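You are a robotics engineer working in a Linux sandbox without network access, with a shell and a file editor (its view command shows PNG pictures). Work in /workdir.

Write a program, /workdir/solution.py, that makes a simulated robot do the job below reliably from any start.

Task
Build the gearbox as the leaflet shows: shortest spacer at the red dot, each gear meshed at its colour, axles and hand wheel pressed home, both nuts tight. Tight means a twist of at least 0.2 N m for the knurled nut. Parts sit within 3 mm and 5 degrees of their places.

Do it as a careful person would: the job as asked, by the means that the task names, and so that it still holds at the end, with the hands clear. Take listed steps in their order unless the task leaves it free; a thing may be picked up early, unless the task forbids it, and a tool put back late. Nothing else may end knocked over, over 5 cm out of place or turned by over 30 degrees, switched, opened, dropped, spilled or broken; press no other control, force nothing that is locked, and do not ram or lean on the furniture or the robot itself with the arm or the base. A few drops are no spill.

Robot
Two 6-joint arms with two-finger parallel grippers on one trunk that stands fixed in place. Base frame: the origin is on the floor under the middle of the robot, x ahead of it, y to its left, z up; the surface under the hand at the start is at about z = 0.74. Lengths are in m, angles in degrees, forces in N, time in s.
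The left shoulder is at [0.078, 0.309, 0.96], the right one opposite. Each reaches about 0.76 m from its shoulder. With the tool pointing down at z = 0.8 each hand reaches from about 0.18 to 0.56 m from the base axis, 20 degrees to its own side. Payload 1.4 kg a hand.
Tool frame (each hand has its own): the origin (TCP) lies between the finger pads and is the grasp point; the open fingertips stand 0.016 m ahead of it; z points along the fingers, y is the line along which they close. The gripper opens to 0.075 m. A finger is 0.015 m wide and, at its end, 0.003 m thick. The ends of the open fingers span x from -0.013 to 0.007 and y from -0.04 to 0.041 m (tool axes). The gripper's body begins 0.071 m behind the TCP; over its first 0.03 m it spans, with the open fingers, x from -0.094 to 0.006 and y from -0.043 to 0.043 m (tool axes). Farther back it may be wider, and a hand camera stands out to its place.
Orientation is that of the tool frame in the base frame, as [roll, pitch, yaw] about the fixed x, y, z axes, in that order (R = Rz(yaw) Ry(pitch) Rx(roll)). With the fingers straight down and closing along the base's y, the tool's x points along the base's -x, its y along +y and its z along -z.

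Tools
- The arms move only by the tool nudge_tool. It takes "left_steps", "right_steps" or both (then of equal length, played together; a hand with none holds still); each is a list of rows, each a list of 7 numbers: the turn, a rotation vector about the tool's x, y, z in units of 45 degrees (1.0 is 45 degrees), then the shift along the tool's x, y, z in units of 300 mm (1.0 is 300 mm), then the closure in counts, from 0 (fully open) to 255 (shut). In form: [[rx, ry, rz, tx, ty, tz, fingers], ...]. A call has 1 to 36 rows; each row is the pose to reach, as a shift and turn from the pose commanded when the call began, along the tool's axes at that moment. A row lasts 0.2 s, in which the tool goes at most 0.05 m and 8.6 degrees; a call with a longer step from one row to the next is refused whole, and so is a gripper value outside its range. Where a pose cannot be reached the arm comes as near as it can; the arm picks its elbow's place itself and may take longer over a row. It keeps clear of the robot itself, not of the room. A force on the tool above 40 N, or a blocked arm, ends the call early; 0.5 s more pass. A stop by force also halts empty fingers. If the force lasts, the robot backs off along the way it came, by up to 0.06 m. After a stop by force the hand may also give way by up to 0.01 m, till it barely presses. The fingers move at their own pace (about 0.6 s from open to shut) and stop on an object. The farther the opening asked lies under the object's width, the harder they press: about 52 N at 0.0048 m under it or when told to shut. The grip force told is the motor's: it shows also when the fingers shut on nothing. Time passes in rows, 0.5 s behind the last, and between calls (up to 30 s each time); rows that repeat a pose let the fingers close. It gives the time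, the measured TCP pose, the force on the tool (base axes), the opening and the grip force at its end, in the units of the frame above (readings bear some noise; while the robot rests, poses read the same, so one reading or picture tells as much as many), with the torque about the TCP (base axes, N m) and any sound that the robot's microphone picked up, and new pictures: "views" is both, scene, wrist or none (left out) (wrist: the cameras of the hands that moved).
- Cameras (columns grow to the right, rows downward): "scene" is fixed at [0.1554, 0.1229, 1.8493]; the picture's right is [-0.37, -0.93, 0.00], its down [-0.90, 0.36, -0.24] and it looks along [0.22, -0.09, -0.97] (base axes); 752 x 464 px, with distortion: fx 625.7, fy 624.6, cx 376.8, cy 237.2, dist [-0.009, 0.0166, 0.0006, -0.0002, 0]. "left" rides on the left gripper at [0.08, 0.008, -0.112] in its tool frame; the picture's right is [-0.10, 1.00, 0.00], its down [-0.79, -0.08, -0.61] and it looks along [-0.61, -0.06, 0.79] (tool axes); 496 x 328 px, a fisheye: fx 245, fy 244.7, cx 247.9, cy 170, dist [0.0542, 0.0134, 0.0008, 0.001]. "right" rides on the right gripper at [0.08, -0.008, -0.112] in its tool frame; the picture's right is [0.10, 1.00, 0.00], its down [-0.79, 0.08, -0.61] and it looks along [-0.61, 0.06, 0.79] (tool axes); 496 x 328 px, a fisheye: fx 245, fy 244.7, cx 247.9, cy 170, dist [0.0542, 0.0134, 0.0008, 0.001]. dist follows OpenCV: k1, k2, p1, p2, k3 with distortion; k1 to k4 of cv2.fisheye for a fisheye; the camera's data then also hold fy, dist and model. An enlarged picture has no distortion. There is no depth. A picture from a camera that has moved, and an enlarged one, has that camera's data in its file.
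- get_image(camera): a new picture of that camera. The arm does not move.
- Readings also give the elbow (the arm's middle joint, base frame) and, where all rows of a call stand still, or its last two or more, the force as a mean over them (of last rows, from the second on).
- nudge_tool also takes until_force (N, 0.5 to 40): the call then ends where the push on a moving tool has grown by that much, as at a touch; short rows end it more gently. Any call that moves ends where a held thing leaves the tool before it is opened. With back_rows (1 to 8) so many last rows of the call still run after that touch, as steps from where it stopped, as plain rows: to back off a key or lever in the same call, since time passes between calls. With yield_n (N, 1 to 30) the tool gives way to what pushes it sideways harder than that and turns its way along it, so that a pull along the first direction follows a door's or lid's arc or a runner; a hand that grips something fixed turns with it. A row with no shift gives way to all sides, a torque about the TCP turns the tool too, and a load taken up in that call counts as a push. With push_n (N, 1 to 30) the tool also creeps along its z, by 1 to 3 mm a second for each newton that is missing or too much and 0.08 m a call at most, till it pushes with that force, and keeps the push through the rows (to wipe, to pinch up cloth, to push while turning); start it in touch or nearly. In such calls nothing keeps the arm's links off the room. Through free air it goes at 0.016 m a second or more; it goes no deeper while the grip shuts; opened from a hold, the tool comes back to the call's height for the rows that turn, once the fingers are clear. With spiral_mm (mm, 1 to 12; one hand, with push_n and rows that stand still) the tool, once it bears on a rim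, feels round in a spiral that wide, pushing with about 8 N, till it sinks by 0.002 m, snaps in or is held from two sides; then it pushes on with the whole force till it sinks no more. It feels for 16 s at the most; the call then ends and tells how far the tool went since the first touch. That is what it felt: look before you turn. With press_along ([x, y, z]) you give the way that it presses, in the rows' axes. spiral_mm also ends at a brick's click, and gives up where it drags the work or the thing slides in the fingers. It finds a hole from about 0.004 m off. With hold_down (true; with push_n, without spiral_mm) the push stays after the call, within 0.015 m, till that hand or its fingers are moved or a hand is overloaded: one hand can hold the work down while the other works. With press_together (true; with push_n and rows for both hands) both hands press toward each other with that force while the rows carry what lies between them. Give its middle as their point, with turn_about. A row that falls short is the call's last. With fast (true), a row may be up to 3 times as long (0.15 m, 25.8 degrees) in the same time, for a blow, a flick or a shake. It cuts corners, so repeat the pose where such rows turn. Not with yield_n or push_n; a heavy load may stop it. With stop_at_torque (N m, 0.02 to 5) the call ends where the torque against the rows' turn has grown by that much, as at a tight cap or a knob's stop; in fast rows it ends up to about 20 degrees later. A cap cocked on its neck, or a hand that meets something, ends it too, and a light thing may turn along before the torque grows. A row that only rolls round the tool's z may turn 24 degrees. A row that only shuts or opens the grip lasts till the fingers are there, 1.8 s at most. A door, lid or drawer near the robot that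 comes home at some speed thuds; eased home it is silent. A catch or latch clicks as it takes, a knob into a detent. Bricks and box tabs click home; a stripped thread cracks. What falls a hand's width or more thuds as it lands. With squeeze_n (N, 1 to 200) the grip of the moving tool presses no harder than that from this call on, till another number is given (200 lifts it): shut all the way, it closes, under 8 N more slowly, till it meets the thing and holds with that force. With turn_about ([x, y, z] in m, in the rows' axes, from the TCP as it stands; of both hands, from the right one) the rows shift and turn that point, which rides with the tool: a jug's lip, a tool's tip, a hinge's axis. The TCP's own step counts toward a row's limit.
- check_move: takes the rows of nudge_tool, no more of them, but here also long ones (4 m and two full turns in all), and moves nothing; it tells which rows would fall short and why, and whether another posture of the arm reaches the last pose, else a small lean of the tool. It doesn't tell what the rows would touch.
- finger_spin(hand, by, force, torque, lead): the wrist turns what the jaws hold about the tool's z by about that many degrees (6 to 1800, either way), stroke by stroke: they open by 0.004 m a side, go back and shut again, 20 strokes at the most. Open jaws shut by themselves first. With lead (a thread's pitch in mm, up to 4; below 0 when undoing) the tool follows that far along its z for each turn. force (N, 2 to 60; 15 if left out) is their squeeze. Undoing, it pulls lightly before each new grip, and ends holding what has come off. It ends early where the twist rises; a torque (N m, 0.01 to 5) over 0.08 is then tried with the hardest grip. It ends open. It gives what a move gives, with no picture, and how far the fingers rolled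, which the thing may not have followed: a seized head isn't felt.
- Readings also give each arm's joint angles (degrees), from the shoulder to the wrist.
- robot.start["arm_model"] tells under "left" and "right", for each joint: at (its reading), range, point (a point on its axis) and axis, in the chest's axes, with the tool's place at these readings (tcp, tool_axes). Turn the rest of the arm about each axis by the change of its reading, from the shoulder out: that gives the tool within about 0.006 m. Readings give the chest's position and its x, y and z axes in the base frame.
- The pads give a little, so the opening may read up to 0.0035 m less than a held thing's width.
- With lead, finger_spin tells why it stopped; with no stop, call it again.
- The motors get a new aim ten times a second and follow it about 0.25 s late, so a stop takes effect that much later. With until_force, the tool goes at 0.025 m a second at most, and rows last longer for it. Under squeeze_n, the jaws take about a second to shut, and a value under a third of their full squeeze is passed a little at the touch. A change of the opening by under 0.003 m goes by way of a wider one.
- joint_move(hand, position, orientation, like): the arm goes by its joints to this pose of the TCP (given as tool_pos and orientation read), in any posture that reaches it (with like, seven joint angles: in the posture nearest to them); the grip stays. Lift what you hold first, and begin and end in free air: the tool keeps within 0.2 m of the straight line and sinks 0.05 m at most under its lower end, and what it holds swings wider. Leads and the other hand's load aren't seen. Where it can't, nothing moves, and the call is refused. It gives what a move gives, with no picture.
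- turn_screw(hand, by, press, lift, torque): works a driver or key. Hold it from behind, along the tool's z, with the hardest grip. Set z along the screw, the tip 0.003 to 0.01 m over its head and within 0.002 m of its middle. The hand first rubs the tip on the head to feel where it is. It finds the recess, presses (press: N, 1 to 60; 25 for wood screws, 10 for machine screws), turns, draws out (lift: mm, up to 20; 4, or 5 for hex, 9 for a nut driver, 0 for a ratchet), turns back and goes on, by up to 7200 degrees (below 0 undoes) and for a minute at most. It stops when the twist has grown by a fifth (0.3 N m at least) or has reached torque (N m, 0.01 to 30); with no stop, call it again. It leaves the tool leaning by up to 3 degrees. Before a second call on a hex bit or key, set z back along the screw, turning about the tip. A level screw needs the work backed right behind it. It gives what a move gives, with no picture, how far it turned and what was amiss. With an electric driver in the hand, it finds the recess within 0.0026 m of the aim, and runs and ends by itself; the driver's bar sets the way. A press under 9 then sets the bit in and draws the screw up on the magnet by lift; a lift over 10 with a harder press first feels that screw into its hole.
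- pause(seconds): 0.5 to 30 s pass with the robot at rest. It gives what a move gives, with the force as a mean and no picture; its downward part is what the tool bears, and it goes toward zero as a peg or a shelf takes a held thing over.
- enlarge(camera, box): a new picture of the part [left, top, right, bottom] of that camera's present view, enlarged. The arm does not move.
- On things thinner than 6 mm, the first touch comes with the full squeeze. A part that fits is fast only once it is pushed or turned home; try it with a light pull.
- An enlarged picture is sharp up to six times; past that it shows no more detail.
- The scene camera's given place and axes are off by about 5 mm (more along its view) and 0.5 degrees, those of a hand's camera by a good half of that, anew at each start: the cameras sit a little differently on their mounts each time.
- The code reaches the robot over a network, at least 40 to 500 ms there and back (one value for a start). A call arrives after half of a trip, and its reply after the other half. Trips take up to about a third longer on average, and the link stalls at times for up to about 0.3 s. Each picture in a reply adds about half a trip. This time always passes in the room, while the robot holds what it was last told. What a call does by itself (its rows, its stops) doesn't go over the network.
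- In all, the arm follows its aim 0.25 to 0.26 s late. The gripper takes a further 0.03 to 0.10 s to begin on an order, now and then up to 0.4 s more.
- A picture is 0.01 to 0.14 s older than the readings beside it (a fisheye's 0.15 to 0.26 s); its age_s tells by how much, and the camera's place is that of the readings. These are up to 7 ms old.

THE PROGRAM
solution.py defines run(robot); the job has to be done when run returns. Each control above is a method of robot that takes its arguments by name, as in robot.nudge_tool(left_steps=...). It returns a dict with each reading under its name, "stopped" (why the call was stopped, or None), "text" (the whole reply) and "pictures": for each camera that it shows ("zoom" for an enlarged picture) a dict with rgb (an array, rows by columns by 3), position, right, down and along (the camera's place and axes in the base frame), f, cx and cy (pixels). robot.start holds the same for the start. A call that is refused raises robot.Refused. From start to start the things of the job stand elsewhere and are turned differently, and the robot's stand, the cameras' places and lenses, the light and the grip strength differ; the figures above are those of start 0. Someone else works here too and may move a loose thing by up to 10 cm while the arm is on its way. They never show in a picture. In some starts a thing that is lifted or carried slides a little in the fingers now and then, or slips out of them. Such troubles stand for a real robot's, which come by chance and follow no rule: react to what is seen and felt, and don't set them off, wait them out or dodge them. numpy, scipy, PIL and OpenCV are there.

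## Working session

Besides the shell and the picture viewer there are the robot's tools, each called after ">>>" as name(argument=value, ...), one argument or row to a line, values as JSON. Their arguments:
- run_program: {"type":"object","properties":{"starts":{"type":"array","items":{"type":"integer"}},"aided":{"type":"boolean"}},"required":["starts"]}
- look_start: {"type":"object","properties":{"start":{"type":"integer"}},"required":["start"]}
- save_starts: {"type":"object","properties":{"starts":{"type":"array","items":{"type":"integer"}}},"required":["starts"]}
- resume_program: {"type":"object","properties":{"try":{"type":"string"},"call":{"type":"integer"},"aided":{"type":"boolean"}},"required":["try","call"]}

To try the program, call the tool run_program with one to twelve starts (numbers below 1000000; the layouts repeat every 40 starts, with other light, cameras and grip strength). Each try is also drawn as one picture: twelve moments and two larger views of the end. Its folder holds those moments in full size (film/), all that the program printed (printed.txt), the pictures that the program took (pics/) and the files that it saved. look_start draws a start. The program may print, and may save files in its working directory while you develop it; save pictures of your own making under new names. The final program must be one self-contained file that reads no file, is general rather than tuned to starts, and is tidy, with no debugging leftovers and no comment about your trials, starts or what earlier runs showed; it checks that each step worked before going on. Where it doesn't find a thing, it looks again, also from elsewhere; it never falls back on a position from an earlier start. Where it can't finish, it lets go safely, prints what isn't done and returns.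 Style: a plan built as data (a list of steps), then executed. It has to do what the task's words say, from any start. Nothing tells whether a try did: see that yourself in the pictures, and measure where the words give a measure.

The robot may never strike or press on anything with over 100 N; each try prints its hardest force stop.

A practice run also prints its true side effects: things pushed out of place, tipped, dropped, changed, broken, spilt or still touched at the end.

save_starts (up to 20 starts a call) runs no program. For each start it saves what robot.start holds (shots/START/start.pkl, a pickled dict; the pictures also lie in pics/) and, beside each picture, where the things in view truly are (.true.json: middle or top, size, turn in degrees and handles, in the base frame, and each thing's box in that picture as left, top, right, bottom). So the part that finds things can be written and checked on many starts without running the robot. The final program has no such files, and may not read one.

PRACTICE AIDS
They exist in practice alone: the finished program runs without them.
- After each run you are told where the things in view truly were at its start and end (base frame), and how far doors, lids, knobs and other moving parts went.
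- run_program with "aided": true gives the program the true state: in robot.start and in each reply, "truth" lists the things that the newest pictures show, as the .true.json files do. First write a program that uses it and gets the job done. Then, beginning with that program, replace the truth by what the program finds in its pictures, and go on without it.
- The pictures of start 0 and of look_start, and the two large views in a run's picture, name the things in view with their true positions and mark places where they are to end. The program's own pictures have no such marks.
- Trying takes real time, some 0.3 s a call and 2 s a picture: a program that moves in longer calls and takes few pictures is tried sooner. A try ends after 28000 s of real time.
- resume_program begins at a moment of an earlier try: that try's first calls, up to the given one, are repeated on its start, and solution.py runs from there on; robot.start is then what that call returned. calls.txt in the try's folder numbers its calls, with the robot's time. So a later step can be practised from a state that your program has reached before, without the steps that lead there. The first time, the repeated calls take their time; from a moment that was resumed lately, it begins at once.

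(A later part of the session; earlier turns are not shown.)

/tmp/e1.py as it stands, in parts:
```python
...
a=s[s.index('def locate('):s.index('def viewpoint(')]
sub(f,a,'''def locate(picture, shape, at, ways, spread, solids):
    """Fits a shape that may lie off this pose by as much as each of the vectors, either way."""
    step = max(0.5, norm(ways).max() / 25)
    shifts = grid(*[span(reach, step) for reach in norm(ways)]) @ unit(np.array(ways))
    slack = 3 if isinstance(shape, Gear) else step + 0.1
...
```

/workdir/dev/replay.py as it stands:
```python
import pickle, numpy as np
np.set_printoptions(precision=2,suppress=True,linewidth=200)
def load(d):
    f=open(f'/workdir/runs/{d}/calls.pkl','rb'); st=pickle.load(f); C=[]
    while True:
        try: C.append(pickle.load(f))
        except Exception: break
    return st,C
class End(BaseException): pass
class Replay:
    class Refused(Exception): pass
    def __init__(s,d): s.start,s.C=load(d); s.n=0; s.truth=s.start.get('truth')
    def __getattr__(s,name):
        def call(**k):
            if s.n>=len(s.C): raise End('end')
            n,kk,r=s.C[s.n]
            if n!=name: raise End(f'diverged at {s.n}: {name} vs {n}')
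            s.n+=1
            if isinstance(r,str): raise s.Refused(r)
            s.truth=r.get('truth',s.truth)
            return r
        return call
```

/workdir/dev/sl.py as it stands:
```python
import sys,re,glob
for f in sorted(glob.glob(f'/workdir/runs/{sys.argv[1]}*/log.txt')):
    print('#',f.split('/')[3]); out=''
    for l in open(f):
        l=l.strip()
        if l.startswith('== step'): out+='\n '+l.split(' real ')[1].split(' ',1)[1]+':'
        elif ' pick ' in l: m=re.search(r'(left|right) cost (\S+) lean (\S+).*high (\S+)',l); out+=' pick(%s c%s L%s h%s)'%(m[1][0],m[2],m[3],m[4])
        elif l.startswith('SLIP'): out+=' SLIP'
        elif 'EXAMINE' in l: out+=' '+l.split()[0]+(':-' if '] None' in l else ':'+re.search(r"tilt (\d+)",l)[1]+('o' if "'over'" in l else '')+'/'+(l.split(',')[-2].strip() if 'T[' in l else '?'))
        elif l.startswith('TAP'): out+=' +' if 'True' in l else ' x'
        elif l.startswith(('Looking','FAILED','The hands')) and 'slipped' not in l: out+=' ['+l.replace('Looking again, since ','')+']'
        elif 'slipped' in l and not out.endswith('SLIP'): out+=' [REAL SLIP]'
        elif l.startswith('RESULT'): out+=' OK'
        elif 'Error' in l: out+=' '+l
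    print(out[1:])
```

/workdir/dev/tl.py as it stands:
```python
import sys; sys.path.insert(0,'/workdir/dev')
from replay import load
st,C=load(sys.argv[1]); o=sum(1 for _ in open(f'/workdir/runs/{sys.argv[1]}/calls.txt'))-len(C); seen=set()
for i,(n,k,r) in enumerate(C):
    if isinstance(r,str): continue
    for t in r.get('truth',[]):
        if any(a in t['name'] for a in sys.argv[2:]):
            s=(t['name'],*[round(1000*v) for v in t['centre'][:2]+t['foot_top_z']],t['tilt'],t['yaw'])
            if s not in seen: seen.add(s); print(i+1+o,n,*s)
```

>>> run_program(
  starts=[161,162,163,165,166,167,168,172,174,176,178,179],
  aided=true,
)

```text
start 161: the program ran to its end; ended at 1714 s after 711 calls; force stops 0; side effects: none; picture: runs/033_start161/film.png
truly, at the start (base frame, m): gearbox base middle [0.428, 0.036, 0.792], turned 117.0 degrees; shortest spacer middle [0.394, 0.28, 0.75], turned 90.0 degrees; red gearbox gear middle [0.298, -0.289, 0.755], turned -88.0 degrees; short spacer middle [0.463, 0.49, 0.752], turned -158.0 degrees; blue gearbox gear middle [0.371, -0.317, 0.755], turned -90.0 degrees; long spacer middle [0.339, 0.238, 0.762], turned 135.0 degrees; green gearbox gear middle [0.296, -0.157, 0.755], turned -90.0 degrees; longest spacer middle [0.344, 0.357, 0.768], turned -10.0 degrees; orange gearbox gear middle [0.371, -0.232, 0.761], turned -90.0 degrees; gearbox pillar middle [0.457, -0.453, 0.771], turned 140.0 degrees; gearbox pillar middle [0.381, -0.413, 0.771], turned -153.0 degrees; gearbox bridge middle [0.294, 0.322, 0.759], turned -89.0 degrees; steel axle middle [0.448, 0.405, 0.788], turned -89.0 degrees; steel axle middle [0.449, 0.35, 0.788], turned -89.0 degrees; steel axle middle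 [0.45, 0.295, 0.788], turned -89.0 degrees; steel axle middle [0.451, 0.24, 0.788], turned -89.0 degrees
truly, at the end (base frame, m): gearbox base middle [0.428, 0.036, 0.792], turned 117.0 degrees; shortest spacer middle [0.455, -0.018, 0.768], turned 51.0 degrees; red gearbox gear middle [0.455, -0.018, 0.785], turned -163.0 degrees; short spacer middle [0.437, 0.018, 0.774], turned -137.0 degrees; blue gearbox gear middle [0.437, 0.018, 0.797], turned -162.0 degrees; long spacer middle [0.419, 0.054, 0.78], turned 155.0 degrees; green gearbox gear middle [0.419, 0.054, 0.809], turned 17.0 degrees; longest spacer middle [0.401, 0.09, 0.786], turned -30.0 degrees; orange gearbox gear middle [0.401, 0.091, 0.827], turned -47.0 degrees; gearbox pillar middle [0.477, -0.06, 0.793], turned 87.0 degrees; gearbox pillar middle [0.379, 0.132, 0.793], turned -43.0 degrees; gearbox bridge middle [0.429, 0.036, 0.827], turned 117.0 degrees; steel axle middle [0.419, 0.054, 0.79], turned -139.0 degrees; steel axle middle [0.401, 0.09, 0.79], turned -139.0 degrees; steel axle middle [0.437, 0.018, 0.79], turned -129.0 degrees; steel axle middle [0.455, -0.018, 0.79], turned -119.0 degrees

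start 162: the program ran to its end; ended at 1505 s after 711 calls; force stops 0; side effects: none; picture: runs/033_start162/film.png
truly, at the start (base frame, m): gearbox base middle [0.4, 0.042, 0.792], turned 117.0 degrees; shortest spacer middle [0.429, 0.305, 0.75], turned -95.0 degrees; red gearbox gear middle [0.346, -0.237, 0.755], turned -90.0 degrees; short spacer middle [0.409, 0.452, 0.756], turned 141.0 degrees; blue gearbox gear middle [0.376, -0.403, 0.751], turned 171.0 degrees; long spacer middle [0.39, 0.277, 0.762], turned 30.0 degrees; green gearbox gear middle [0.346, -0.157, 0.755], turned -90.0 degrees; longest spacer middle [0.475, 0.356, 0.768], turned -10.0 degrees; orange gearbox gear middle [0.454, -0.298, 0.761], turned 51.0 degrees; gearbox pillar middle [0.293, -0.427, 0.771], turned 140.0 degrees; gearbox pillar middle [0.55, 0.024, 0.771], turned 122.0 degrees; gearbox bridge middle [0.347, 0.343, 0.759], turned -95.0 degrees; steel axle middle [0.508, 0.409, 0.788], turned -95.0 degrees; steel axle middle [0.503, 0.354, 0.788], turned -95.0 degrees; steel axle middle [0.498, 0.299, 0.788], turned -95.0 degrees; steel axle middle [0.493, 0.244, 0.788], turned -95.0 degrees
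truly, at the end (base frame, m): gearbox base middle [0.4, 0.042, 0.792], turned 117.0 degrees; shortest spacer middle [0.428, -0.012, 0.768], turned -144.0 degrees; red gearbox gear middle [0.428, -0.012, 0.785], turned 13.0 degrees; short spacer middle [0.409, 0.023, 0.774], turned 122.0 degrees; blue gearbox gear middle [0.409, 0.024, 0.797], turned 134.0 degrees; long spacer middle [0.391, 0.06, 0.78], turned 70.0 degrees; green gearbox gear middle [0.391, 0.06, 0.809], turned -173.0 degrees; longest spacer middle [0.372, 0.096, 0.786], turned -30.0 degrees; orange gearbox gear middle [0.372, 0.096, 0.827], turned 113.0 degrees; gearbox pillar middle [0.449, -0.054, 0.793], turned -158.0 degrees; gearbox pillar middle [0.35, 0.138, 0.793], turned 109.0 degrees; gearbox bridge middle [0.4, 0.041, 0.827], turned 117.0 degrees; steel axle middle [0.391, 0.06, 0.79], turned -145.0 degrees; steel axle middle [0.372, 0.096, 0.79], turned -145.0 degrees; steel axle middle [0.427, -0.012, 0.79], turned -136.0 degrees; steel axle middle [0.409, 0.024, 0.79], turned -125.0 degrees

start 163: the program ran to its end; ended at 1606 s after 793 calls; force stops 0; side effects: none; picture: runs/033_start163/film.png
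truly, at the start (base frame, m): gearbox base middle [0.543, 0.043, 0.792], turned -91.0 degrees; shortest spacer middle [0.487, 0.302, 0.75], turned -123.0 degrees; red gearbox gear middle [0.409, -0.256, 0.755], turned -87.0 degrees; short spacer middle [0.532, 0.404, 0.756], turned -158.0 degrees; blue gearbox gear middle [0.52, -0.342, 0.755], turned -174.0 degrees; long spacer middle [0.575, 0.195, 0.758], turned 94.0 degrees; green gearbox gear middle [0.429, -0.046, 0.751], turned 112.0 degrees; longest spacer middle [0.508, 0.373, 0.768], turned -160.0 degrees; orange gearbox gear middle [0.519, -0.262, 0.761], turned 18.0 degrees; gearbox pillar middle [0.37, 0.054, 0.771], turned 106.0 degrees; gearbox pillar middle [0.559, -0.194, 0.775], turned -157.0 degrees; gearbox bridge middle [0.435, 0.359, 0.759], turned -87.0 degrees; steel axle middle [0.585, 0.448, 0.788], turned -87.0 degrees; steel axle middle [0.588, 0.393, 0.788], turned -87.0 degrees; steel axle middle [0.592, 0.338, 0.788], turned -87.0 degrees; steel axle middle [0.595, 0.283, 0.788], turned -87.0 degrees
truly, at the end (base frame, m): gearbox base middle [0.536, 0.041, 0.792], turned -96.0 degrees; shortest spacer middle [0.542, 0.102, 0.768], turned -127.0 degrees; red gearbox gear middle [0.542, 0.101, 0.785], turned -67.0 degrees; short spacer middle [0.538, 0.061, 0.774], turned 146.0 degrees; blue gearbox gear middle [0.538, 0.062, 0.797], turned -160.0 degrees; long spacer middle [0.534, 0.021, 0.78], turned 140.0 degrees; green gearbox gear middle [0.534, 0.022, 0.809], turned 140.0 degrees; longest spacer middle [0.53, -0.019, 0.786], turned 145.0 degrees; orange gearbox gear middle [0.531, -0.018, 0.827], turned 61.0 degrees; gearbox pillar middle [0.547, 0.149, 0.793], turned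 121.0 degrees; gearbox pillar middle [0.525, -0.066, 0.793], turned -101.0 degrees; gearbox bridge middle [0.535, 0.04, 0.827], turned -96.0 degrees; steel axle middle [0.53, -0.018, 0.79], turned -131.0 degrees; steel axle middle [0.538, 0.061, 0.79], turned -121.0 degrees; steel axle middle [0.542, 0.101, 0.79], turned -111.0 degrees; steel axle middle [0.534, 0.021, 0.79], turned -111.0 degrees

start 165: the program ran to its end; ended at 1893 s after 884 calls; force stops 0; side effects: none; picture: runs/033_start165/film.png
truly, at the start (base frame, m): gearbox base middle [0.522, 0.154, 0.792], turned -2.0 degrees; shortest spacer middle [0.52, 0.346, 0.75], turned -91.0 degrees; red gearbox gear middle [0.446, -0.187, 0.755], turned -90.0 degrees; short spacer middle [0.552, 0.431, 0.756], turned 24.0 degrees; blue gearbox gear middle [0.47, -0.278, 0.755], turned 121.0 degrees; long spacer middle [0.502, 0.293, 0.762], turned -169.0 degrees; green gearbox gear middle [0.446, -0.107, 0.755], turned -90.0 degrees; longest spacer middle [0.551, 0.365, 0.768], turned 164.0 degrees; orange gearbox gear middle [0.521, -0.182, 0.761], turned -90.0 degrees; gearbox pillar middle [0.594, -0.135, 0.775], turned -141.0 degrees; gearbox pillar middle [0.708, -0.274, 0.771], turned -142.0 degrees; gearbox bridge middle [0.435, 0.378, 0.759], turned -91.0 degrees; steel axle middle [0.592, 0.455, 0.788], turned -91.0 degrees; steel axle middle [0.591, 0.4, 0.788], turned -91.0 degrees; steel axle middle [0.59, 0.345, 0.788], turned -91.0 degrees; steel axle middle [0.589, 0.29, 0.788], turned -91.0 degrees
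truly, at the end (base frame, m): gearbox base middle [0.521, 0.161, 0.792], turned 1.0 degrees; red gearbox gear middle [0.461, 0.159, 0.785], turned -121.0 degrees; short spacer middle [0.501, 0.16, 0.774], turned 167.0 degrees; blue gearbox gear middle [0.501, 0.161, 0.797], turned -176.0 degrees; long spacer middle [0.541, 0.161, 0.78], turned -173.0 degrees; green gearbox gear middle [0.542, 0.161, 0.809], turned -51.0 degrees; longest spacer middle [0.582, 0.162, 0.786], turned 100.0 degrees; orange gearbox gear middle [0.582, 0.162, 0.827], turned -40.0 degrees; gearbox pillar middle [0.413, 0.158, 0.793], turned -108.0 degrees; gearbox pillar middle [0.629, 0.163, 0.793], turned -78.0 degrees; gearbox bridge middle [0.521, 0.16, 0.827], turned 1.0 degrees; steel axle middle [0.541, 0.161, 0.79], turned -118.0 degrees; steel axle middle [0.501, 0.16, 0.79], turned -108.0 degrees; steel axle middle [0.461, 0.159, 0.79], turned -108.0 degrees; knurled nut middle [0.413, 0.158, 0.836], turned -130.0 degrees; knurled nut middle [0.629, 0.163, 0.836], turned 96.0 degrees

start 166: the program ran to its end; ended at 1435 s after 745 calls; force stops 0; side effects: none; picture: runs/033_start166/film.png
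truly, at the start (base frame, m): gearbox base middle [0.467, 0.167, 0.792], turned 89.0 degrees; shortest spacer middle [0.479, 0.399, 0.75], turned -66.0 degrees; red gearbox gear middle [0.447, -0.149, 0.755], turned -87.0 degrees; short spacer middle [0.569, 0.552, 0.756], turned 146.0 degrees; blue gearbox gear middle [0.526, -0.226, 0.755], turned -87.0 degrees; long spacer middle [0.479, 0.354, 0.762], turned 116.0 degrees; green gearbox gear middle [0.443, -0.069, 0.755], turned -87.0 degrees; longest spacer middle [0.522, 0.466, 0.768], turned -93.0 degrees; orange gearbox gear middle [0.522, -0.141, 0.761], turned -87.0 degrees; gearbox pillar middle [0.601, -0.095, 0.775], turned 131.0 degrees; gearbox pillar middle [0.522, -0.349, 0.771], turned 62.0 degrees; gearbox bridge middle [0.436, 0.444, 0.759], turned -93.0 degrees; steel axle middle [0.595, 0.517, 0.788], turned -93.0 degrees; steel axle middle [0.592, 0.462, 0.788], turned -93.0 degrees; steel axle middle [0.59, 0.407, 0.788], turned -93.0 degrees; steel axle middle [0.587, 0.353, 0.788], turned -93.0 degrees
truly, at the end (base frame, m): gearbox base middle [0.467, 0.167, 0.792], turned 89.0 degrees; shortest spacer middle [0.465, 0.106, 0.768], turned -176.0 degrees; red gearbox gear middle [0.466, 0.107, 0.785], turned -94.0 degrees; short spacer middle [0.466, 0.147, 0.774], turned 115.0 degrees; blue gearbox gear middle [0.466, 0.147, 0.797], turned -87.0 degrees; long spacer middle [0.467, 0.187, 0.78], turned 76.0 degrees; green gearbox gear middle [0.468, 0.187, 0.809], turned -57.0 degrees; longest spacer middle [0.468, 0.227, 0.786], turned 148.0 degrees; orange gearbox gear middle [0.468, 0.227, 0.827], turned -42.0 degrees; gearbox pillar middle [0.469, 0.275, 0.793], turned 109.0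 degrees; gearbox pillar middle [0.464, 0.059, 0.793], turned 113.0 degrees; gearbox bridge middle [0.467, 0.166, 0.827], turned 89.0 degrees; steel axle middle [0.468, 0.227, 0.79], turned -123.0 degrees; steel axle middle [0.466, 0.147, 0.79], turned -133.0 degrees; steel axle middle [0.468, 0.187, 0.79], turned -113.0 degrees; steel axle middle [0.465, 0.106, 0.79], turned -122.0 degrees

start 167: the program ran to its end; ended at 2023 s after 913 calls; force stops 0; side effects: none; picture: runs/033_start167/film.png
truly, at the start (base frame, m): gearbox base middle [0.424, 0.114, 0.792], turned 21.0 degrees; shortest spacer middle [0.485, 0.364, 0.75], turned -88.0 degrees; red gearbox gear middle [0.396, -0.137, 0.755], turned -90.0 degrees; short spacer middle [0.441, 0.472, 0.756], turned 91.0 degrees; blue gearbox gear middle [0.45, -0.309, 0.751], turned 112.0 degrees; long spacer middle [0.525, 0.334, 0.762], turned -21.0 degrees; green gearbox gear middle [0.396, -0.057, 0.755], turned -90.0 degrees; longest spacer middle [0.453, 0.403, 0.768], turned -38.0 degrees; orange gearbox gear middle [0.471, -0.132, 0.761], turned -90.0 degrees; gearbox pillar middle [0.586, 0.04, 0.771], turned 36.0 degrees; gearbox pillar middle [0.311, -0.092, 0.771], turned -48.0 degrees; gearbox bridge middle [0.399, 0.391, 0.759], turned -88.0 degrees; steel axle middle [0.552, 0.476, 0.788], turned -88.0 degrees; steel axle middle [0.553, 0.421, 0.788], turned -88.0 degrees; steel axle middle [0.555, 0.366, 0.788], turned -88.0 degrees; steel axle middle [0.556, 0.311, 0.788], turned -88.0 degrees
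truly, at the end (base frame, m): gearbox base middle [0.424, 0.113, 0.792], turned 21.0 degrees; shortest spacer middle [0.368, 0.092, 0.768], turned -125.0 degrees; red gearbox gear middle [0.368, 0.092, 0.785], turned -116.0 degrees; short spacer middle [0.406, 0.106, 0.774], turned 17.0 degrees; blue gearbox gear middle [0.405, 0.106, 0.797], turned 145.0 degrees; long spacer middle [0.443, 0.121, 0.78], turned -140.0 degrees; green gearbox gear middle [0.443, 0.12, 0.809], turned -177.0 degrees; longest spacer middle [0.481, 0.135, 0.786], turned -156.0 degrees; orange gearbox gear middle [0.482, 0.135, 0.827], turned -46.0 degrees; gearbox pillar middle [0.525, 0.152, 0.793], turned 66.0 degrees; gearbox pillar middle [0.324, 0.075, 0.793], turned 32.0 degrees; gearbox bridge middle [0.424, 0.114, 0.827], turned 21.0 degrees; steel axle middle [0.368, 0.092, 0.79], turned -142.0 degrees; steel axle middle [0.481, 0.135, 0.79], turned -138.0 degrees; steel axle middle [0.405, 0.106, 0.79], turned -138.0 degrees; steel axle middle [0.443, 0.12, 0.79], turned -128.0 degrees

start 168: the program ran to its end; ended at 1559 s after 787 calls; force stops 0; side effects: none; picture: runs/033_start168/film.png
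truly, at the start (base frame, m): gearbox base middle [0.394, 0.088, 0.792], turned 157.0 degrees; shortest spacer middle [0.409, 0.286, 0.75], turned -103.0 degrees; red gearbox gear middle [0.346, -0.237, 0.755], turned -90.0 degrees; short spacer middle [0.344, 0.519, 0.752], turned 98.0 degrees; blue gearbox gear middle [0.421, -0.317, 0.755], turned -90.0 degrees; long spacer middle [0.375, 0.235, 0.762], turned 37.0 degrees; green gearbox gear middle [0.328, -0.052, 0.751], turned -154.0 degrees; longest spacer middle [0.368, 0.378, 0.768], turned -29.0 degrees; orange gearbox gear middle [0.421, -0.232, 0.761], turned -90.0 degrees; gearbox pillar middle [0.396, -0.421, 0.771], turned -133.0 degrees; gearbox pillar middle [0.599, -0.334, 0.771], turned -136.0 degrees; gearbox bridge middle [0.319, 0.328, 0.759], turned -89.0 degrees; steel axle middle [0.472, 0.411, 0.788], turned -89.0 degrees; steel axle middle [0.474, 0.356, 0.788], turned -89.0 degrees; steel axle middle [0.475, 0.301, 0.788], turned -89.0 degrees; steel axle middle [0.476, 0.246, 0.788], turned -89.0 degrees
truly, at the end (base frame, m): gearbox base middle [0.393, 0.089, 0.792], turned 157.0 degrees; shortest spacer middle [0.449, 0.066, 0.768], turned -154.0 degrees; red gearbox gear middle [0.45, 0.066, 0.785], turned -38.0 degrees; short spacer middle [0.412, 0.081, 0.774], turned -41.0 degrees; blue gearbox gear middle [0.412, 0.081, 0.797], turned -2.0 degrees; long spacer middle [0.374, 0.097, 0.78], turned -42.0 degrees; green gearbox gear middle [0.375, 0.096, 0.809], turned -133.0 degrees; longest spacer middle [0.337, 0.113, 0.786], turned -121.0 degrees; orange gearbox gear middle [0.337, 0.114, 0.827], turned -45.0 degrees; gearbox pillar middle [0.493, 0.047, 0.793], turned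 -73.0 degrees; gearbox pillar middle [0.294, 0.13, 0.793], turned -146.0 degrees; gearbox bridge middle [0.394, 0.088, 0.827], turned 157.0 degrees; steel axle middle [0.337, 0.113, 0.79], turned -128.0 degrees; steel axle middle [0.375, 0.097, 0.79], turned -128.0 degrees; steel axle middle [0.449, 0.066, 0.79], turned -119.0 degrees; steel axle middle [0.412, 0.081, 0.79], turned -109.0 degrees

start 172: the program ran to its end; ended at 1604 s after 738 calls; force stops 0; side effects: none; picture: runs/033_start172/film.png
truly, at the start (base frame, m): gearbox base middle [0.379, -0.03, 0.792], turned 40.0 degrees; shortest spacer middle [0.406, 0.252, 0.75], turned -93.0 degrees; red gearbox gear middle [0.346, -0.287, 0.755], turned -90.0 degrees; short spacer middle [0.437, 0.382, 0.756], turned -32.0 degrees; blue gearbox gear middle [0.525, -0.488, 0.751], turned 127.0 degrees; long spacer middle [0.403, 0.198, 0.762], turned -93.0 degrees; green gearbox gear middle [0.266, -0.22, 0.751], turned 162.0 degrees; longest spacer middle [0.421, 0.31, 0.768], turned 21.0 degrees; orange gearbox gear middle [0.452, -0.335, 0.761], turned -90.0 degrees; gearbox pillar middle [0.36, -0.369, 0.775], turned 171.0 degrees; gearbox pillar middle [0.49, -0.265, 0.775], turned -76.0 degrees; gearbox bridge middle [0.323, 0.287, 0.759], turned -93.0 degrees; steel axle middle [0.482, 0.359, 0.788], turned -93.0 degrees; steel axle middle [0.479, 0.304, 0.788], turned -93.0 degrees; steel axle middle [0.476, 0.249, 0.788], turned -93.0 degrees; steel axle middle [0.473, 0.194, 0.788], turned -93.0 degrees
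truly, at the end (base frame, m): gearbox base middle [0.379, -0.03, 0.792], turned 39.0 degrees; shortest spacer middle [0.332, -0.069, 0.768], turned -42.0 degrees; red gearbox gear middle [0.332, -0.068, 0.785], turned -67.0 degrees; short spacer middle [0.363, -0.043, 0.774], turned -92.0 degrees; blue gearbox gear middle [0.363, -0.042, 0.797], turned -119.0 degrees; long spacer middle [0.395, -0.018, 0.78], turned -134.0 degrees; green gearbox gear middle [0.395, -0.018, 0.809], turned 169.0 degrees; longest spacer middle [0.426, 0.009, 0.786], turned 64.0 degrees; orange gearbox gear middle [0.427, 0.009, 0.827], turned -39.0 degrees; gearbox pillar middle [0.295, -0.098, 0.793], turned -139.0 degrees; gearbox pillar middle [0.463, 0.039, 0.793], turned -37.0 degrees; gearbox bridge middle [0.379, -0.029, 0.827], turned 39.0 degrees; steel axle middle [0.395, -0.017, 0.79], turned -144.0 degrees; steel axle middle [0.426, 0.009, 0.79], turned -133.0 degrees; steel axle middle [0.363, -0.043, 0.79], turned -133.0 degrees; steel axle middle [0.332, -0.068, 0.79], turned -134.0 degrees

start 174: the program ran to its end; ended at 1556 s after 859 calls; force stops 0; side effects: none; picture: runs/033_start174/film.png
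truly, at the start (base frame, m): gearbox base middle [0.536, 0.057, 0.792], turned -15.0 degrees; shortest spacer middle [0.494, 0.341, 0.75], turned -30.0 degrees; red gearbox gear middle [0.464, -0.258, 0.755], turned -91.0 degrees; short spacer middle [0.508, 0.442, 0.756], turned 14.0 degrees; blue gearbox gear middle [0.538, -0.339, 0.755], turned -91.0 degrees; long spacer middle [0.567, 0.29, 0.762], turned -19.0 degrees; green gearbox gear middle [0.393, -0.078, 0.751], turned -96.0 degrees; longest spacer middle [0.57, 0.412, 0.768], turned -39.0 degrees; orange gearbox gear middle [0.539, -0.254, 0.761], turned -91.0 degrees; gearbox pillar middle [0.38, -0.352, 0.771], turned -28.0 degrees; gearbox pillar middle [0.449, -0.169, 0.775], turned -153.0 degrees; gearbox bridge middle [0.449, 0.346, 0.759], turned -88.0 degrees; steel axle middle [0.602, 0.431, 0.788], turned -88.0 degrees; steel axle middle [0.604, 0.376, 0.788], turned -88.0 degrees; steel axle middle [0.605, 0.321, 0.788], turned -88.0 degrees; steel axle middle [0.607, 0.266, 0.788], turned -88.0 degrees
truly, at the end (base frame, m): gearbox base middle [0.537, 0.057, 0.792], turned -14.0 degrees; shortest spacer middle [0.478, 0.073, 0.768], turned -146.0 degrees; red gearbox gear middle [0.478, 0.073, 0.785], turned -43.0 degrees; short spacer middle [0.518, 0.062, 0.774], turned -5.0 degrees; blue gearbox gear middle [0.518, 0.063, 0.797], turned -3.0 degrees; long spacer middle [0.556, 0.053, 0.78], turned -7.0 degrees; green gearbox gear middle [0.557, 0.053, 0.809], turned -69.0 degrees; longest spacer middle [0.596, 0.042, 0.786], turned -60.0 degrees; orange gearbox gear middle [0.597, 0.042, 0.827], turned -69.0 degrees; gearbox pillar middle [0.642, 0.03, 0.793], turned -7.0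 degrees; gearbox pillar middle [0.432, 0.084, 0.793], turned -121.0 degrees; gearbox bridge middle [0.537, 0.056, 0.827], turned -14.0 degrees; steel axle middle [0.596, 0.042, 0.79], turned -128.0 degrees; steel axle middle [0.557, 0.052, 0.79], turned -118.0 degrees; steel axle middle [0.518, 0.062, 0.79], turned -109.0 degrees; steel axle middle [0.479, 0.072, 0.79], turned -108.0 degrees

start 176: the program ran to its end; ended at 1468 s after 750 calls; force stops 0; side effects: none; picture: runs/033_start176/film.png
truly, at the start (base frame, m): gearbox base middle [0.446, -0.005, 0.792], turned -18.0 degrees; shortest spacer middle [0.437, 0.234, 0.75], turned 91.0 degrees; red gearbox gear middle [0.396, -0.287, 0.755], turned -90.0 degrees; short spacer middle [0.401, 0.455, 0.752], turned -107.0 degrees; blue gearbox gear middle [0.432, -0.37, 0.755], turned -120.0 degrees; long spacer middle [0.461, 0.178, 0.762], turned 146.0 degrees; green gearbox gear middle [0.396, -0.207, 0.755], turned -90.0 degrees; longest spacer middle [0.471, 0.269, 0.768], turned -91.0 degrees; orange gearbox gear middle [0.471, -0.282, 0.761], turned -90.0 degrees; gearbox pillar middle [0.471, -0.475, 0.771], turned -134.0 degrees; gearbox pillar middle [0.529, -0.354, 0.775], turned -75.0 degrees; gearbox bridge middle [0.385, 0.246, 0.759], turned -91.0 degrees; steel axle middle [0.542, 0.322, 0.788], turned -91.0 degrees; steel axle middle [0.541, 0.267, 0.788], turned -91.0 degrees; steel axle middle [0.54, 0.212, 0.788], turned -91.0 degrees; steel axle middle [0.538, 0.157, 0.788], turned -91.0 degrees
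truly, at the end (base frame, m): gearbox base middle [0.447, -0.006, 0.792], turned -18.0 degrees; shortest spacer middle [0.389, 0.013, 0.768], turned 92.0 degrees; red gearbox gear middle [0.389, 0.013, 0.785], turned 8.0 degrees; short spacer middle [0.428, 0.0, 0.774], turned -67.0 degrees; blue gearbox gear middle [0.428, 0.0, 0.797], turned -173.0 degrees; long spacer middle [0.466, -0.012, 0.78], turned 164.0 degrees; green gearbox gear middle [0.466, -0.012, 0.809], turned -54.0 degrees; longest spacer middle [0.505, -0.025, 0.786], turned -107.0 degrees; orange gearbox gear middle [0.505, -0.025, 0.827], turned -40.0 degrees; gearbox pillar middle [0.345, 0.028, 0.793], turned -64.0 degrees; gearbox pillar middle [0.549, -0.039, 0.793], turned -61.0 degrees; gearbox bridge middle [0.448, -0.006, 0.827], turned -18.0 degrees; steel axle middle [0.428, 0.0, 0.79], turned -132.0 degrees; steel axle middle [0.505, -0.025, 0.79], turned -122.0 degrees; steel axle middle [0.39, 0.013, 0.79], turned -122.0 degrees; steel axle middle [0.466, -0.012, 0.79], turned -112.0 degrees

start 178: the program ran to its end; ended at 1573 s after 766 calls; force stops 0; side effects: none; picture: runs/033_start178/film.png
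truly, at the start (base frame, m): gearbox base middle [0.41, 0.046, 0.792], turned -81.0 degrees; shortest spacer middle [0.408, 0.3, 0.75], turned 124.0 degrees; red gearbox gear middle [0.339, -0.231, 0.755], turned 85.0 degrees; short spacer middle [0.496, 0.512, 0.752], turned -45.0 degrees; blue gearbox gear middle [0.421, -0.317, 0.755], turned -90.0 degrees; long spacer middle [0.409, 0.24, 0.762], turned 137.0 degrees; green gearbox gear middle [0.346, -0.157, 0.755], turned -90.0 degrees; longest spacer middle [0.419, 0.351, 0.768], turned -50.0 degrees; orange gearbox gear middle [0.421, -0.232, 0.761], turned -90.0 degrees; gearbox pillar middle [0.504, -0.296, 0.775], turned -177.0 degrees; gearbox pillar middle [0.503, 0.07, 0.771], turned -156.0 degrees; gearbox bridge middle [0.348, 0.321, 0.759], turned -88.0 degrees; steel axle middle [0.499, 0.407, 0.788], turned -88.0 degrees; steel axle middle [0.501, 0.352, 0.788], turned -88.0 degrees; steel axle middle [0.504, 0.297, 0.788], turned -88.0 degrees; steel axle middle [0.506, 0.242, 0.788], turned -88.0 degrees
truly, at the end (base frame, m): gearbox base middle [0.411, 0.046, 0.792], turned -81.0 degrees; shortest spacer middle [0.401, 0.106, 0.768], turned 44.0 degrees; red gearbox gear middle [0.401, 0.106, 0.785], turned 163.0 degrees; short spacer middle [0.408, 0.066, 0.774], turned 34.0 degrees; blue gearbox gear middle [0.408, 0.067, 0.797], turned -5.0 degrees; long spacer middle [0.414, 0.027, 0.78], turned 128.0 degrees; green gearbox gear middle [0.414, 0.027, 0.809], turned -64.0 degrees; longest spacer middle [0.421, -0.014, 0.786], turned -97.0 degrees; orange gearbox gear middle [0.422, -0.013, 0.827], turned -148.0 degrees; gearbox pillar middle [0.429, -0.06, 0.793], turned 153.0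 degrees; gearbox pillar middle [0.394, 0.153, 0.793], turned -144.0 degrees; gearbox bridge middle [0.412, 0.047, 0.827], turned -81.0 degrees; steel axle middle [0.408, 0.066, 0.79], turned -117.0 degrees; steel axle middle [0.421, -0.014, 0.79], turned -137.0 degrees; steel axle middle [0.414, 0.027, 0.79], turned -108.0 degrees; steel axle middle [0.401, 0.106, 0.79], turned -97.0 degrees

start 179: the program ran to its end; ended at 1738 s after 786 calls; force stops 0; side effects: none; picture: runs/033_start179/film.png
truly, at the start (base frame, m): gearbox base middle [0.395, 0.043, 0.792], turned -170.0 degrees; shortest spacer middle [0.421, 0.341, 0.75], turned 117.0 degrees; red gearbox gear middle [0.335, -0.261, 0.755], turned 72.0 degrees; short spacer middle [0.413, 0.425, 0.756], turned -9.0 degrees; blue gearbox gear middle [0.421, -0.317, 0.755], turned -90.0 degrees; long spacer middle [0.446, 0.247, 0.762], turned 77.0 degrees; green gearbox gear middle [0.346, -0.157, 0.755], turned -90.0 degrees; longest spacer middle [0.42, 0.38, 0.768], turned 135.0 degrees; orange gearbox gear middle [0.421, -0.232, 0.761], turned -90.0 degrees; gearbox pillar middle [0.277, -0.067, 0.771], turned -84.0 degrees; gearbox pillar middle [0.676, -0.225, 0.771], turned 82.0 degrees; gearbox bridge middle [0.317, 0.371, 0.759], turned -94.0 degrees; steel axle middle [0.477, 0.44, 0.788], turned -94.0 degrees; steel axle middle [0.473, 0.385, 0.788], turned -94.0 degrees; steel axle middle [0.469, 0.33, 0.788], turned -94.0 degrees; steel axle middle [0.465, 0.275, 0.788], turned -94.0 degrees
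truly, at the end (base frame, m): gearbox base middle [0.395, 0.045, 0.792], turned -171.0 degrees; shortest spacer middle [0.455, 0.055, 0.768], turned 175.0 degrees; red gearbox gear middle [0.455, 0.055, 0.785], turned 97.0 degrees; short spacer middle [0.415, 0.048, 0.774], turned -129.0 degrees; blue gearbox gear middle [0.415, 0.048, 0.797], turned -42.0 degrees; long spacer middle [0.376, 0.041, 0.78], turned -10.0 degrees; green gearbox gear middle [0.376, 0.041, 0.809], turned 20.0 degrees; longest spacer middle [0.335, 0.035, 0.786], turned 64.0 degrees; orange gearbox gear middle [0.335, 0.035, 0.827], turned 4.0 degrees; gearbox pillar middle [0.502, 0.062, 0.793], turned -54.0 degrees; gearbox pillar middle [0.288, 0.028, 0.793], turned 101.0 degrees; gearbox bridge middle [0.395, 0.046, 0.827], turned -171.0 degrees; steel axle middle [0.335, 0.035, 0.79], turned -154.0 degrees; steel axle middle [0.375, 0.041, 0.79], turned -154.0 degrees; steel axle middle [0.455, 0.054, 0.79], turned -135.0 degrees; steel axle middle [0.415, 0.048, 0.79], turned -120.0 degrees
```

```bash
cd /workdir; cp -r src state/src033; for d in runs/033*; do echo "# $d $(grep -c 'TAP False' $d/log.txt) failed taps"; grep -E "Looking|Stopped|built|Traceback|not clear" $d/log.txt | tr '\n' ' '; grep -A400 "== step 15" $d/log.txt | grep RESULT | sed 's/base.*//' | tr '\n' ' '; echo; done; python3 dev/sl.py 033 | grep -E "^#| x " | tr '\n' ' ' | sed 's/#/\n#/g' | sed 's/pick//g'| cut -c1-400
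```

```text
# runs/033_start161 0 failed taps
The gearbox is built.  RESULT None   RESULT None   RESULT None  
# runs/033_start162 0 failed taps
The gearbox is built.  RESULT None   RESULT None   RESULT None  
# runs/033_start163 3 failed taps
Looking again, since the green gear is not where it was. The gearbox is built.  RESULT None   RESULT None   RESULT None  
# runs/033_start165 0 failed taps
Looking again, since the fingers do not get round the nut. Looking again, since the fingers do not get round the nut. The gearbox is built.  RESULT None   RESULT T[413, 158, 830, 843, 0, -130.0]   RESULT None  
# runs/033_start166 2 failed taps
The gearbox is built.  RESULT None   RESULT None   RESULT None  
# runs/033_start167 14 failed taps
The gearbox is built.  RESULT None   RESULT None   RESULT None  
# runs/033_start168 3 failed taps
The gearbox is built.  RESULT None   RESULT None   RESULT None  
# runs/033_start172 0 failed taps
Looking again, since the blue gear is not where it was. The gearbox is built.  RESULT None   RESULT None   RESULT None  
# runs/033_start174 4 failed taps
The gearbox is built.  RESULT None   RESULT None   RESULT None  
# runs/033_start176 2 failed taps
The gearbox is built.  RESULT None   RESULT None   RESULT None  
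# runs/033_start178 1 failed taps
Looking again, since the red gear is not where it was. The gearbox is built.  RESULT None   RESULT None   RESULT None  
# runs/033_start179 1 failed taps
Looking again, since the red gear is not where it was. The gearbox is built.  RESULT None   RESULT None   RESULT None  

# 033_start161 
# 033_start162 
# 033_start163  nut: (r c2.1 L45 h0) x + OK  hand wheel: (r c1.2 L25 h0) x x + OK 
# 033_start165 
# 033_start166  bridge: (l c1.0 L5 h0) x + OK  nut: (l c2.5 L45 h0) x + OK 
# 033_start167  axle: (l c0.0 L20 h0) x x x + OK  axle: (l c0.0 L20 h0) x x + OK  nut: (r c2.7 L50 h0) x x x x x x x x + OK  hand wheel: (l c1.6 L40 h0) x + OK 
# 033_start168  nut: (r c1.5 L30 h0) x + OK  hand wheel: (r c0.7 L0 h0) x x + OK 
# 033_start172 
# 033_start174  axle: (l c0.9 L35 h0) x x + OK  green gear: (l c1.4 L25 h0) x + OK  hand wheel: (r c1.9 L45 h0) x + OK 
# 033_start176  bridge: (l c1.1 L15 h0) x + OK  nut: (r c1.5 L30 h0) x + OK 
# 033_start178  nut: (r c0.4 L0 h0) x + OK 
# 033_start179  hand wheel: (r c0.1 L0 h0) x + OK 
```

```bash
cd /workdir; export OMP_NUM_THREADS=1; for s in 163 165; do python3 dev/tl.py 033_start$s base | cut -c1-70 | awk '{print $1,$5,$6,$10}' | tr '\n' ';'; echo; grep "== step 1[4-7]" runs/033_start$s/log.txt; done; sed -n '/== step 15/,/== step 17/p' runs/033_start165/log.txt | grep -B9 "Looking again" | cut -c1-120
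```

```text
1 543 43 -91.0;585 544 43 -91.0;665 541 42 -93.0;681 540 42 -94.0;687 539 42 -94.0;691 537 42 -95.0;695 538 42 -95.0;709 536 41 -96.0;
== step 14 call 499 t 914.7 real 1494 bridge
== step 15 call 522 t 960.9 real 1563 nut
== step 16 call 618 t 1219.1 real 2095 nut
== step 17 call 741 t 1519.4 real 2562 hand wheel
1 522 154 -2.0;604 521 154 -2.0;763 521 155 -1.0;766 521 156 -1.0;784 522 157 -1.0;785 521 158 0.0;810 521 159 0.0;814 521 159 1.0;818 522 159 1.0;829 521 161 1.0;
== step 14 call 495 t 957.3 real 1585 bridge
== step 15 call 517 t 996.0 real 1641 nut
== step 16 call 615 t 1277.8 real 2152 nut
== step 17 call 857 t 1836.7 real 2929 hand wheel
 RESULT None base T[521, 154, 740, 844, 0, -2.0]
== step 16 call 615 t 1277.8 real 2152 nut
 c615 pick nut [596.5 -52.5] left cost 5.2 lean 50 yaws 290 350 drop 0 high 0
   v151 see_loose nut 0.77 [-0.4 1.7 -1.0] [0.2 0.1 -0.0]
   v152 see_loose nut 0.71 [-0.6 0.3 -1.7] [0.0 0.1 0.0]
   v153 see_loose nut 0.74 [0.2 0.4 -1.6] [0.0 0.0 0.0]
   v154 see_loose nut 0.74 [-0.2 -0.3 -2.1] [0.1 0.0 -0.0]
   v155 see_loose nut 0.73 [0.6 1.4 -1.8] [0.0 0.0 0.0]
   v156 see_loose nut 0.74 [-0.2 0.4 -2.6] [0.0 0.0 0.0]
Looking again, since the fingers do not get round the nut.
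 c660 pick nut [596.5 -52.0] left cost 5.1 lean 50 yaws 290 350 drop 0 high 0
   v157 see_loose nut 0.82 [-0.9 0.2 -0.8] [0.1 0.1 -0.0]
   v158 see_loose nut 0.72 [1.1 2.1 -1.4] [0.0 0.1 0.0]
   v159 see_loose nut 0.70 [0.8 1.5 -1.5] [0.0 0.0 0.0]
   v160 see_loose nut 0.61 [0.0 0.7 -1.7] [0.0 0.0 0.0]
   v161 see_loose nut 0.68 [-0.1 0.9 -1.9] [0.0 0.0 0.0]
   v162 see_loose nut 0.72 [0.4 0.3 -2.2] [0.0 0.0 -0.0]
Looking again, since the fingers do not get round the nut.
```

```bash
cd /workdir; python3 - <<'E'
from PIL import Image
import numpy as np,glob,re
ims=[]
for d in sorted(glob.glob('/workdir/runs/033_*')):
    L=open(d+'/log.txt').read().split('== step 17')[1]; n=int(re.findall(r'v(\d+) base',L)[-1])
    ims.append(np.array(Image.open(f'{d}/v{n:03d}.jpg').resize((380,380))))
Image.fromarray(np.vstack([np.hstack(ims[i:i+4]) for i in (0,4,8)])).save('/tmp/a.png')
E
for d in runs/033*; do sed -n '/== step 15/,$p' $d/log.txt | grep -B1 RESULT | grep seated | awk '{printf "%s ", $0}' | sed -E 's/v[0-9]+ see_seated//g; s/\] \[[^]]*\]/]/g'; echo; done
```

```text
    nut 0.74 [0.0 0.2 -0.1]     nut 0.82 [-0.4 0.2 -0.0]     hand wheel 0.88 [0.9 0.5 0.4] 
    nut 0.73 [0.0 -0.1 -0.3]     nut 0.82 [-0.3 0.2 -0.1]     hand wheel 0.89 [0.0 0.3 0.5] 
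    nut 0.73 [-0.2 0.1 -0.0]     nut 0.65 [-0.8 -0.5 -0.0]     hand wheel 0.77 [1.1 0.5 -0.1] 
    nut 0.78 [-0.2 0.0 -0.5]     nut 0.64 [-0.3 0.4 -0.4]     hand wheel 0.87 [0.4 -0.2 0.1] 
    nut 0.69 [0.3 -0.2 -0.8]     nut 0.73 [-0.1 0.2 0.0]     hand wheel 0.82 [0.2 0.4 0.3] 
    nut 0.72 [-0.7 -0.4 -0.4]     nut 0.66 [0.2 0.1 -0.3]     hand wheel 0.85 [1.8 0.3 0.3] 
    nut 0.73 [0.0 -0.0 -0.2]     nut 0.77 [-0.0 0.0 -0.2]     hand wheel 0.80 [-0.3 1.2 -0.4] 
    nut 0.71 [-0.2 0.2 0.6]     nut 0.69 [0.1 0.1 -0.2]     hand wheel 0.85 [1.5 1.7 0.8] 
    nut 0.78 [-0.2 0.2 0.0]     nut 0.70 [-0.3 -0.0 -0.3]     hand wheel 0.66 [0.6 -0.2 0.2] 
    nut 0.77 [-0.1 0.3 0.1]     nut 0.61 [-0.8 -0.3 -0.3]     hand wheel 0.86 [0.8 -0.0 -0.0] 
    nut 0.73 [0.1 0.0 -0.6]     nut 0.76 [-0.1 0.1 -0.5]     hand wheel 0.84 [0.9 -0.2 -0.5] 
    nut 0.61 [-0.1 -0.0 -0.0]     nut 0.79 [-0.2 -0.2 -0.2]     hand wheel 0.79 [-0.7 0.5 -0.4] 
```

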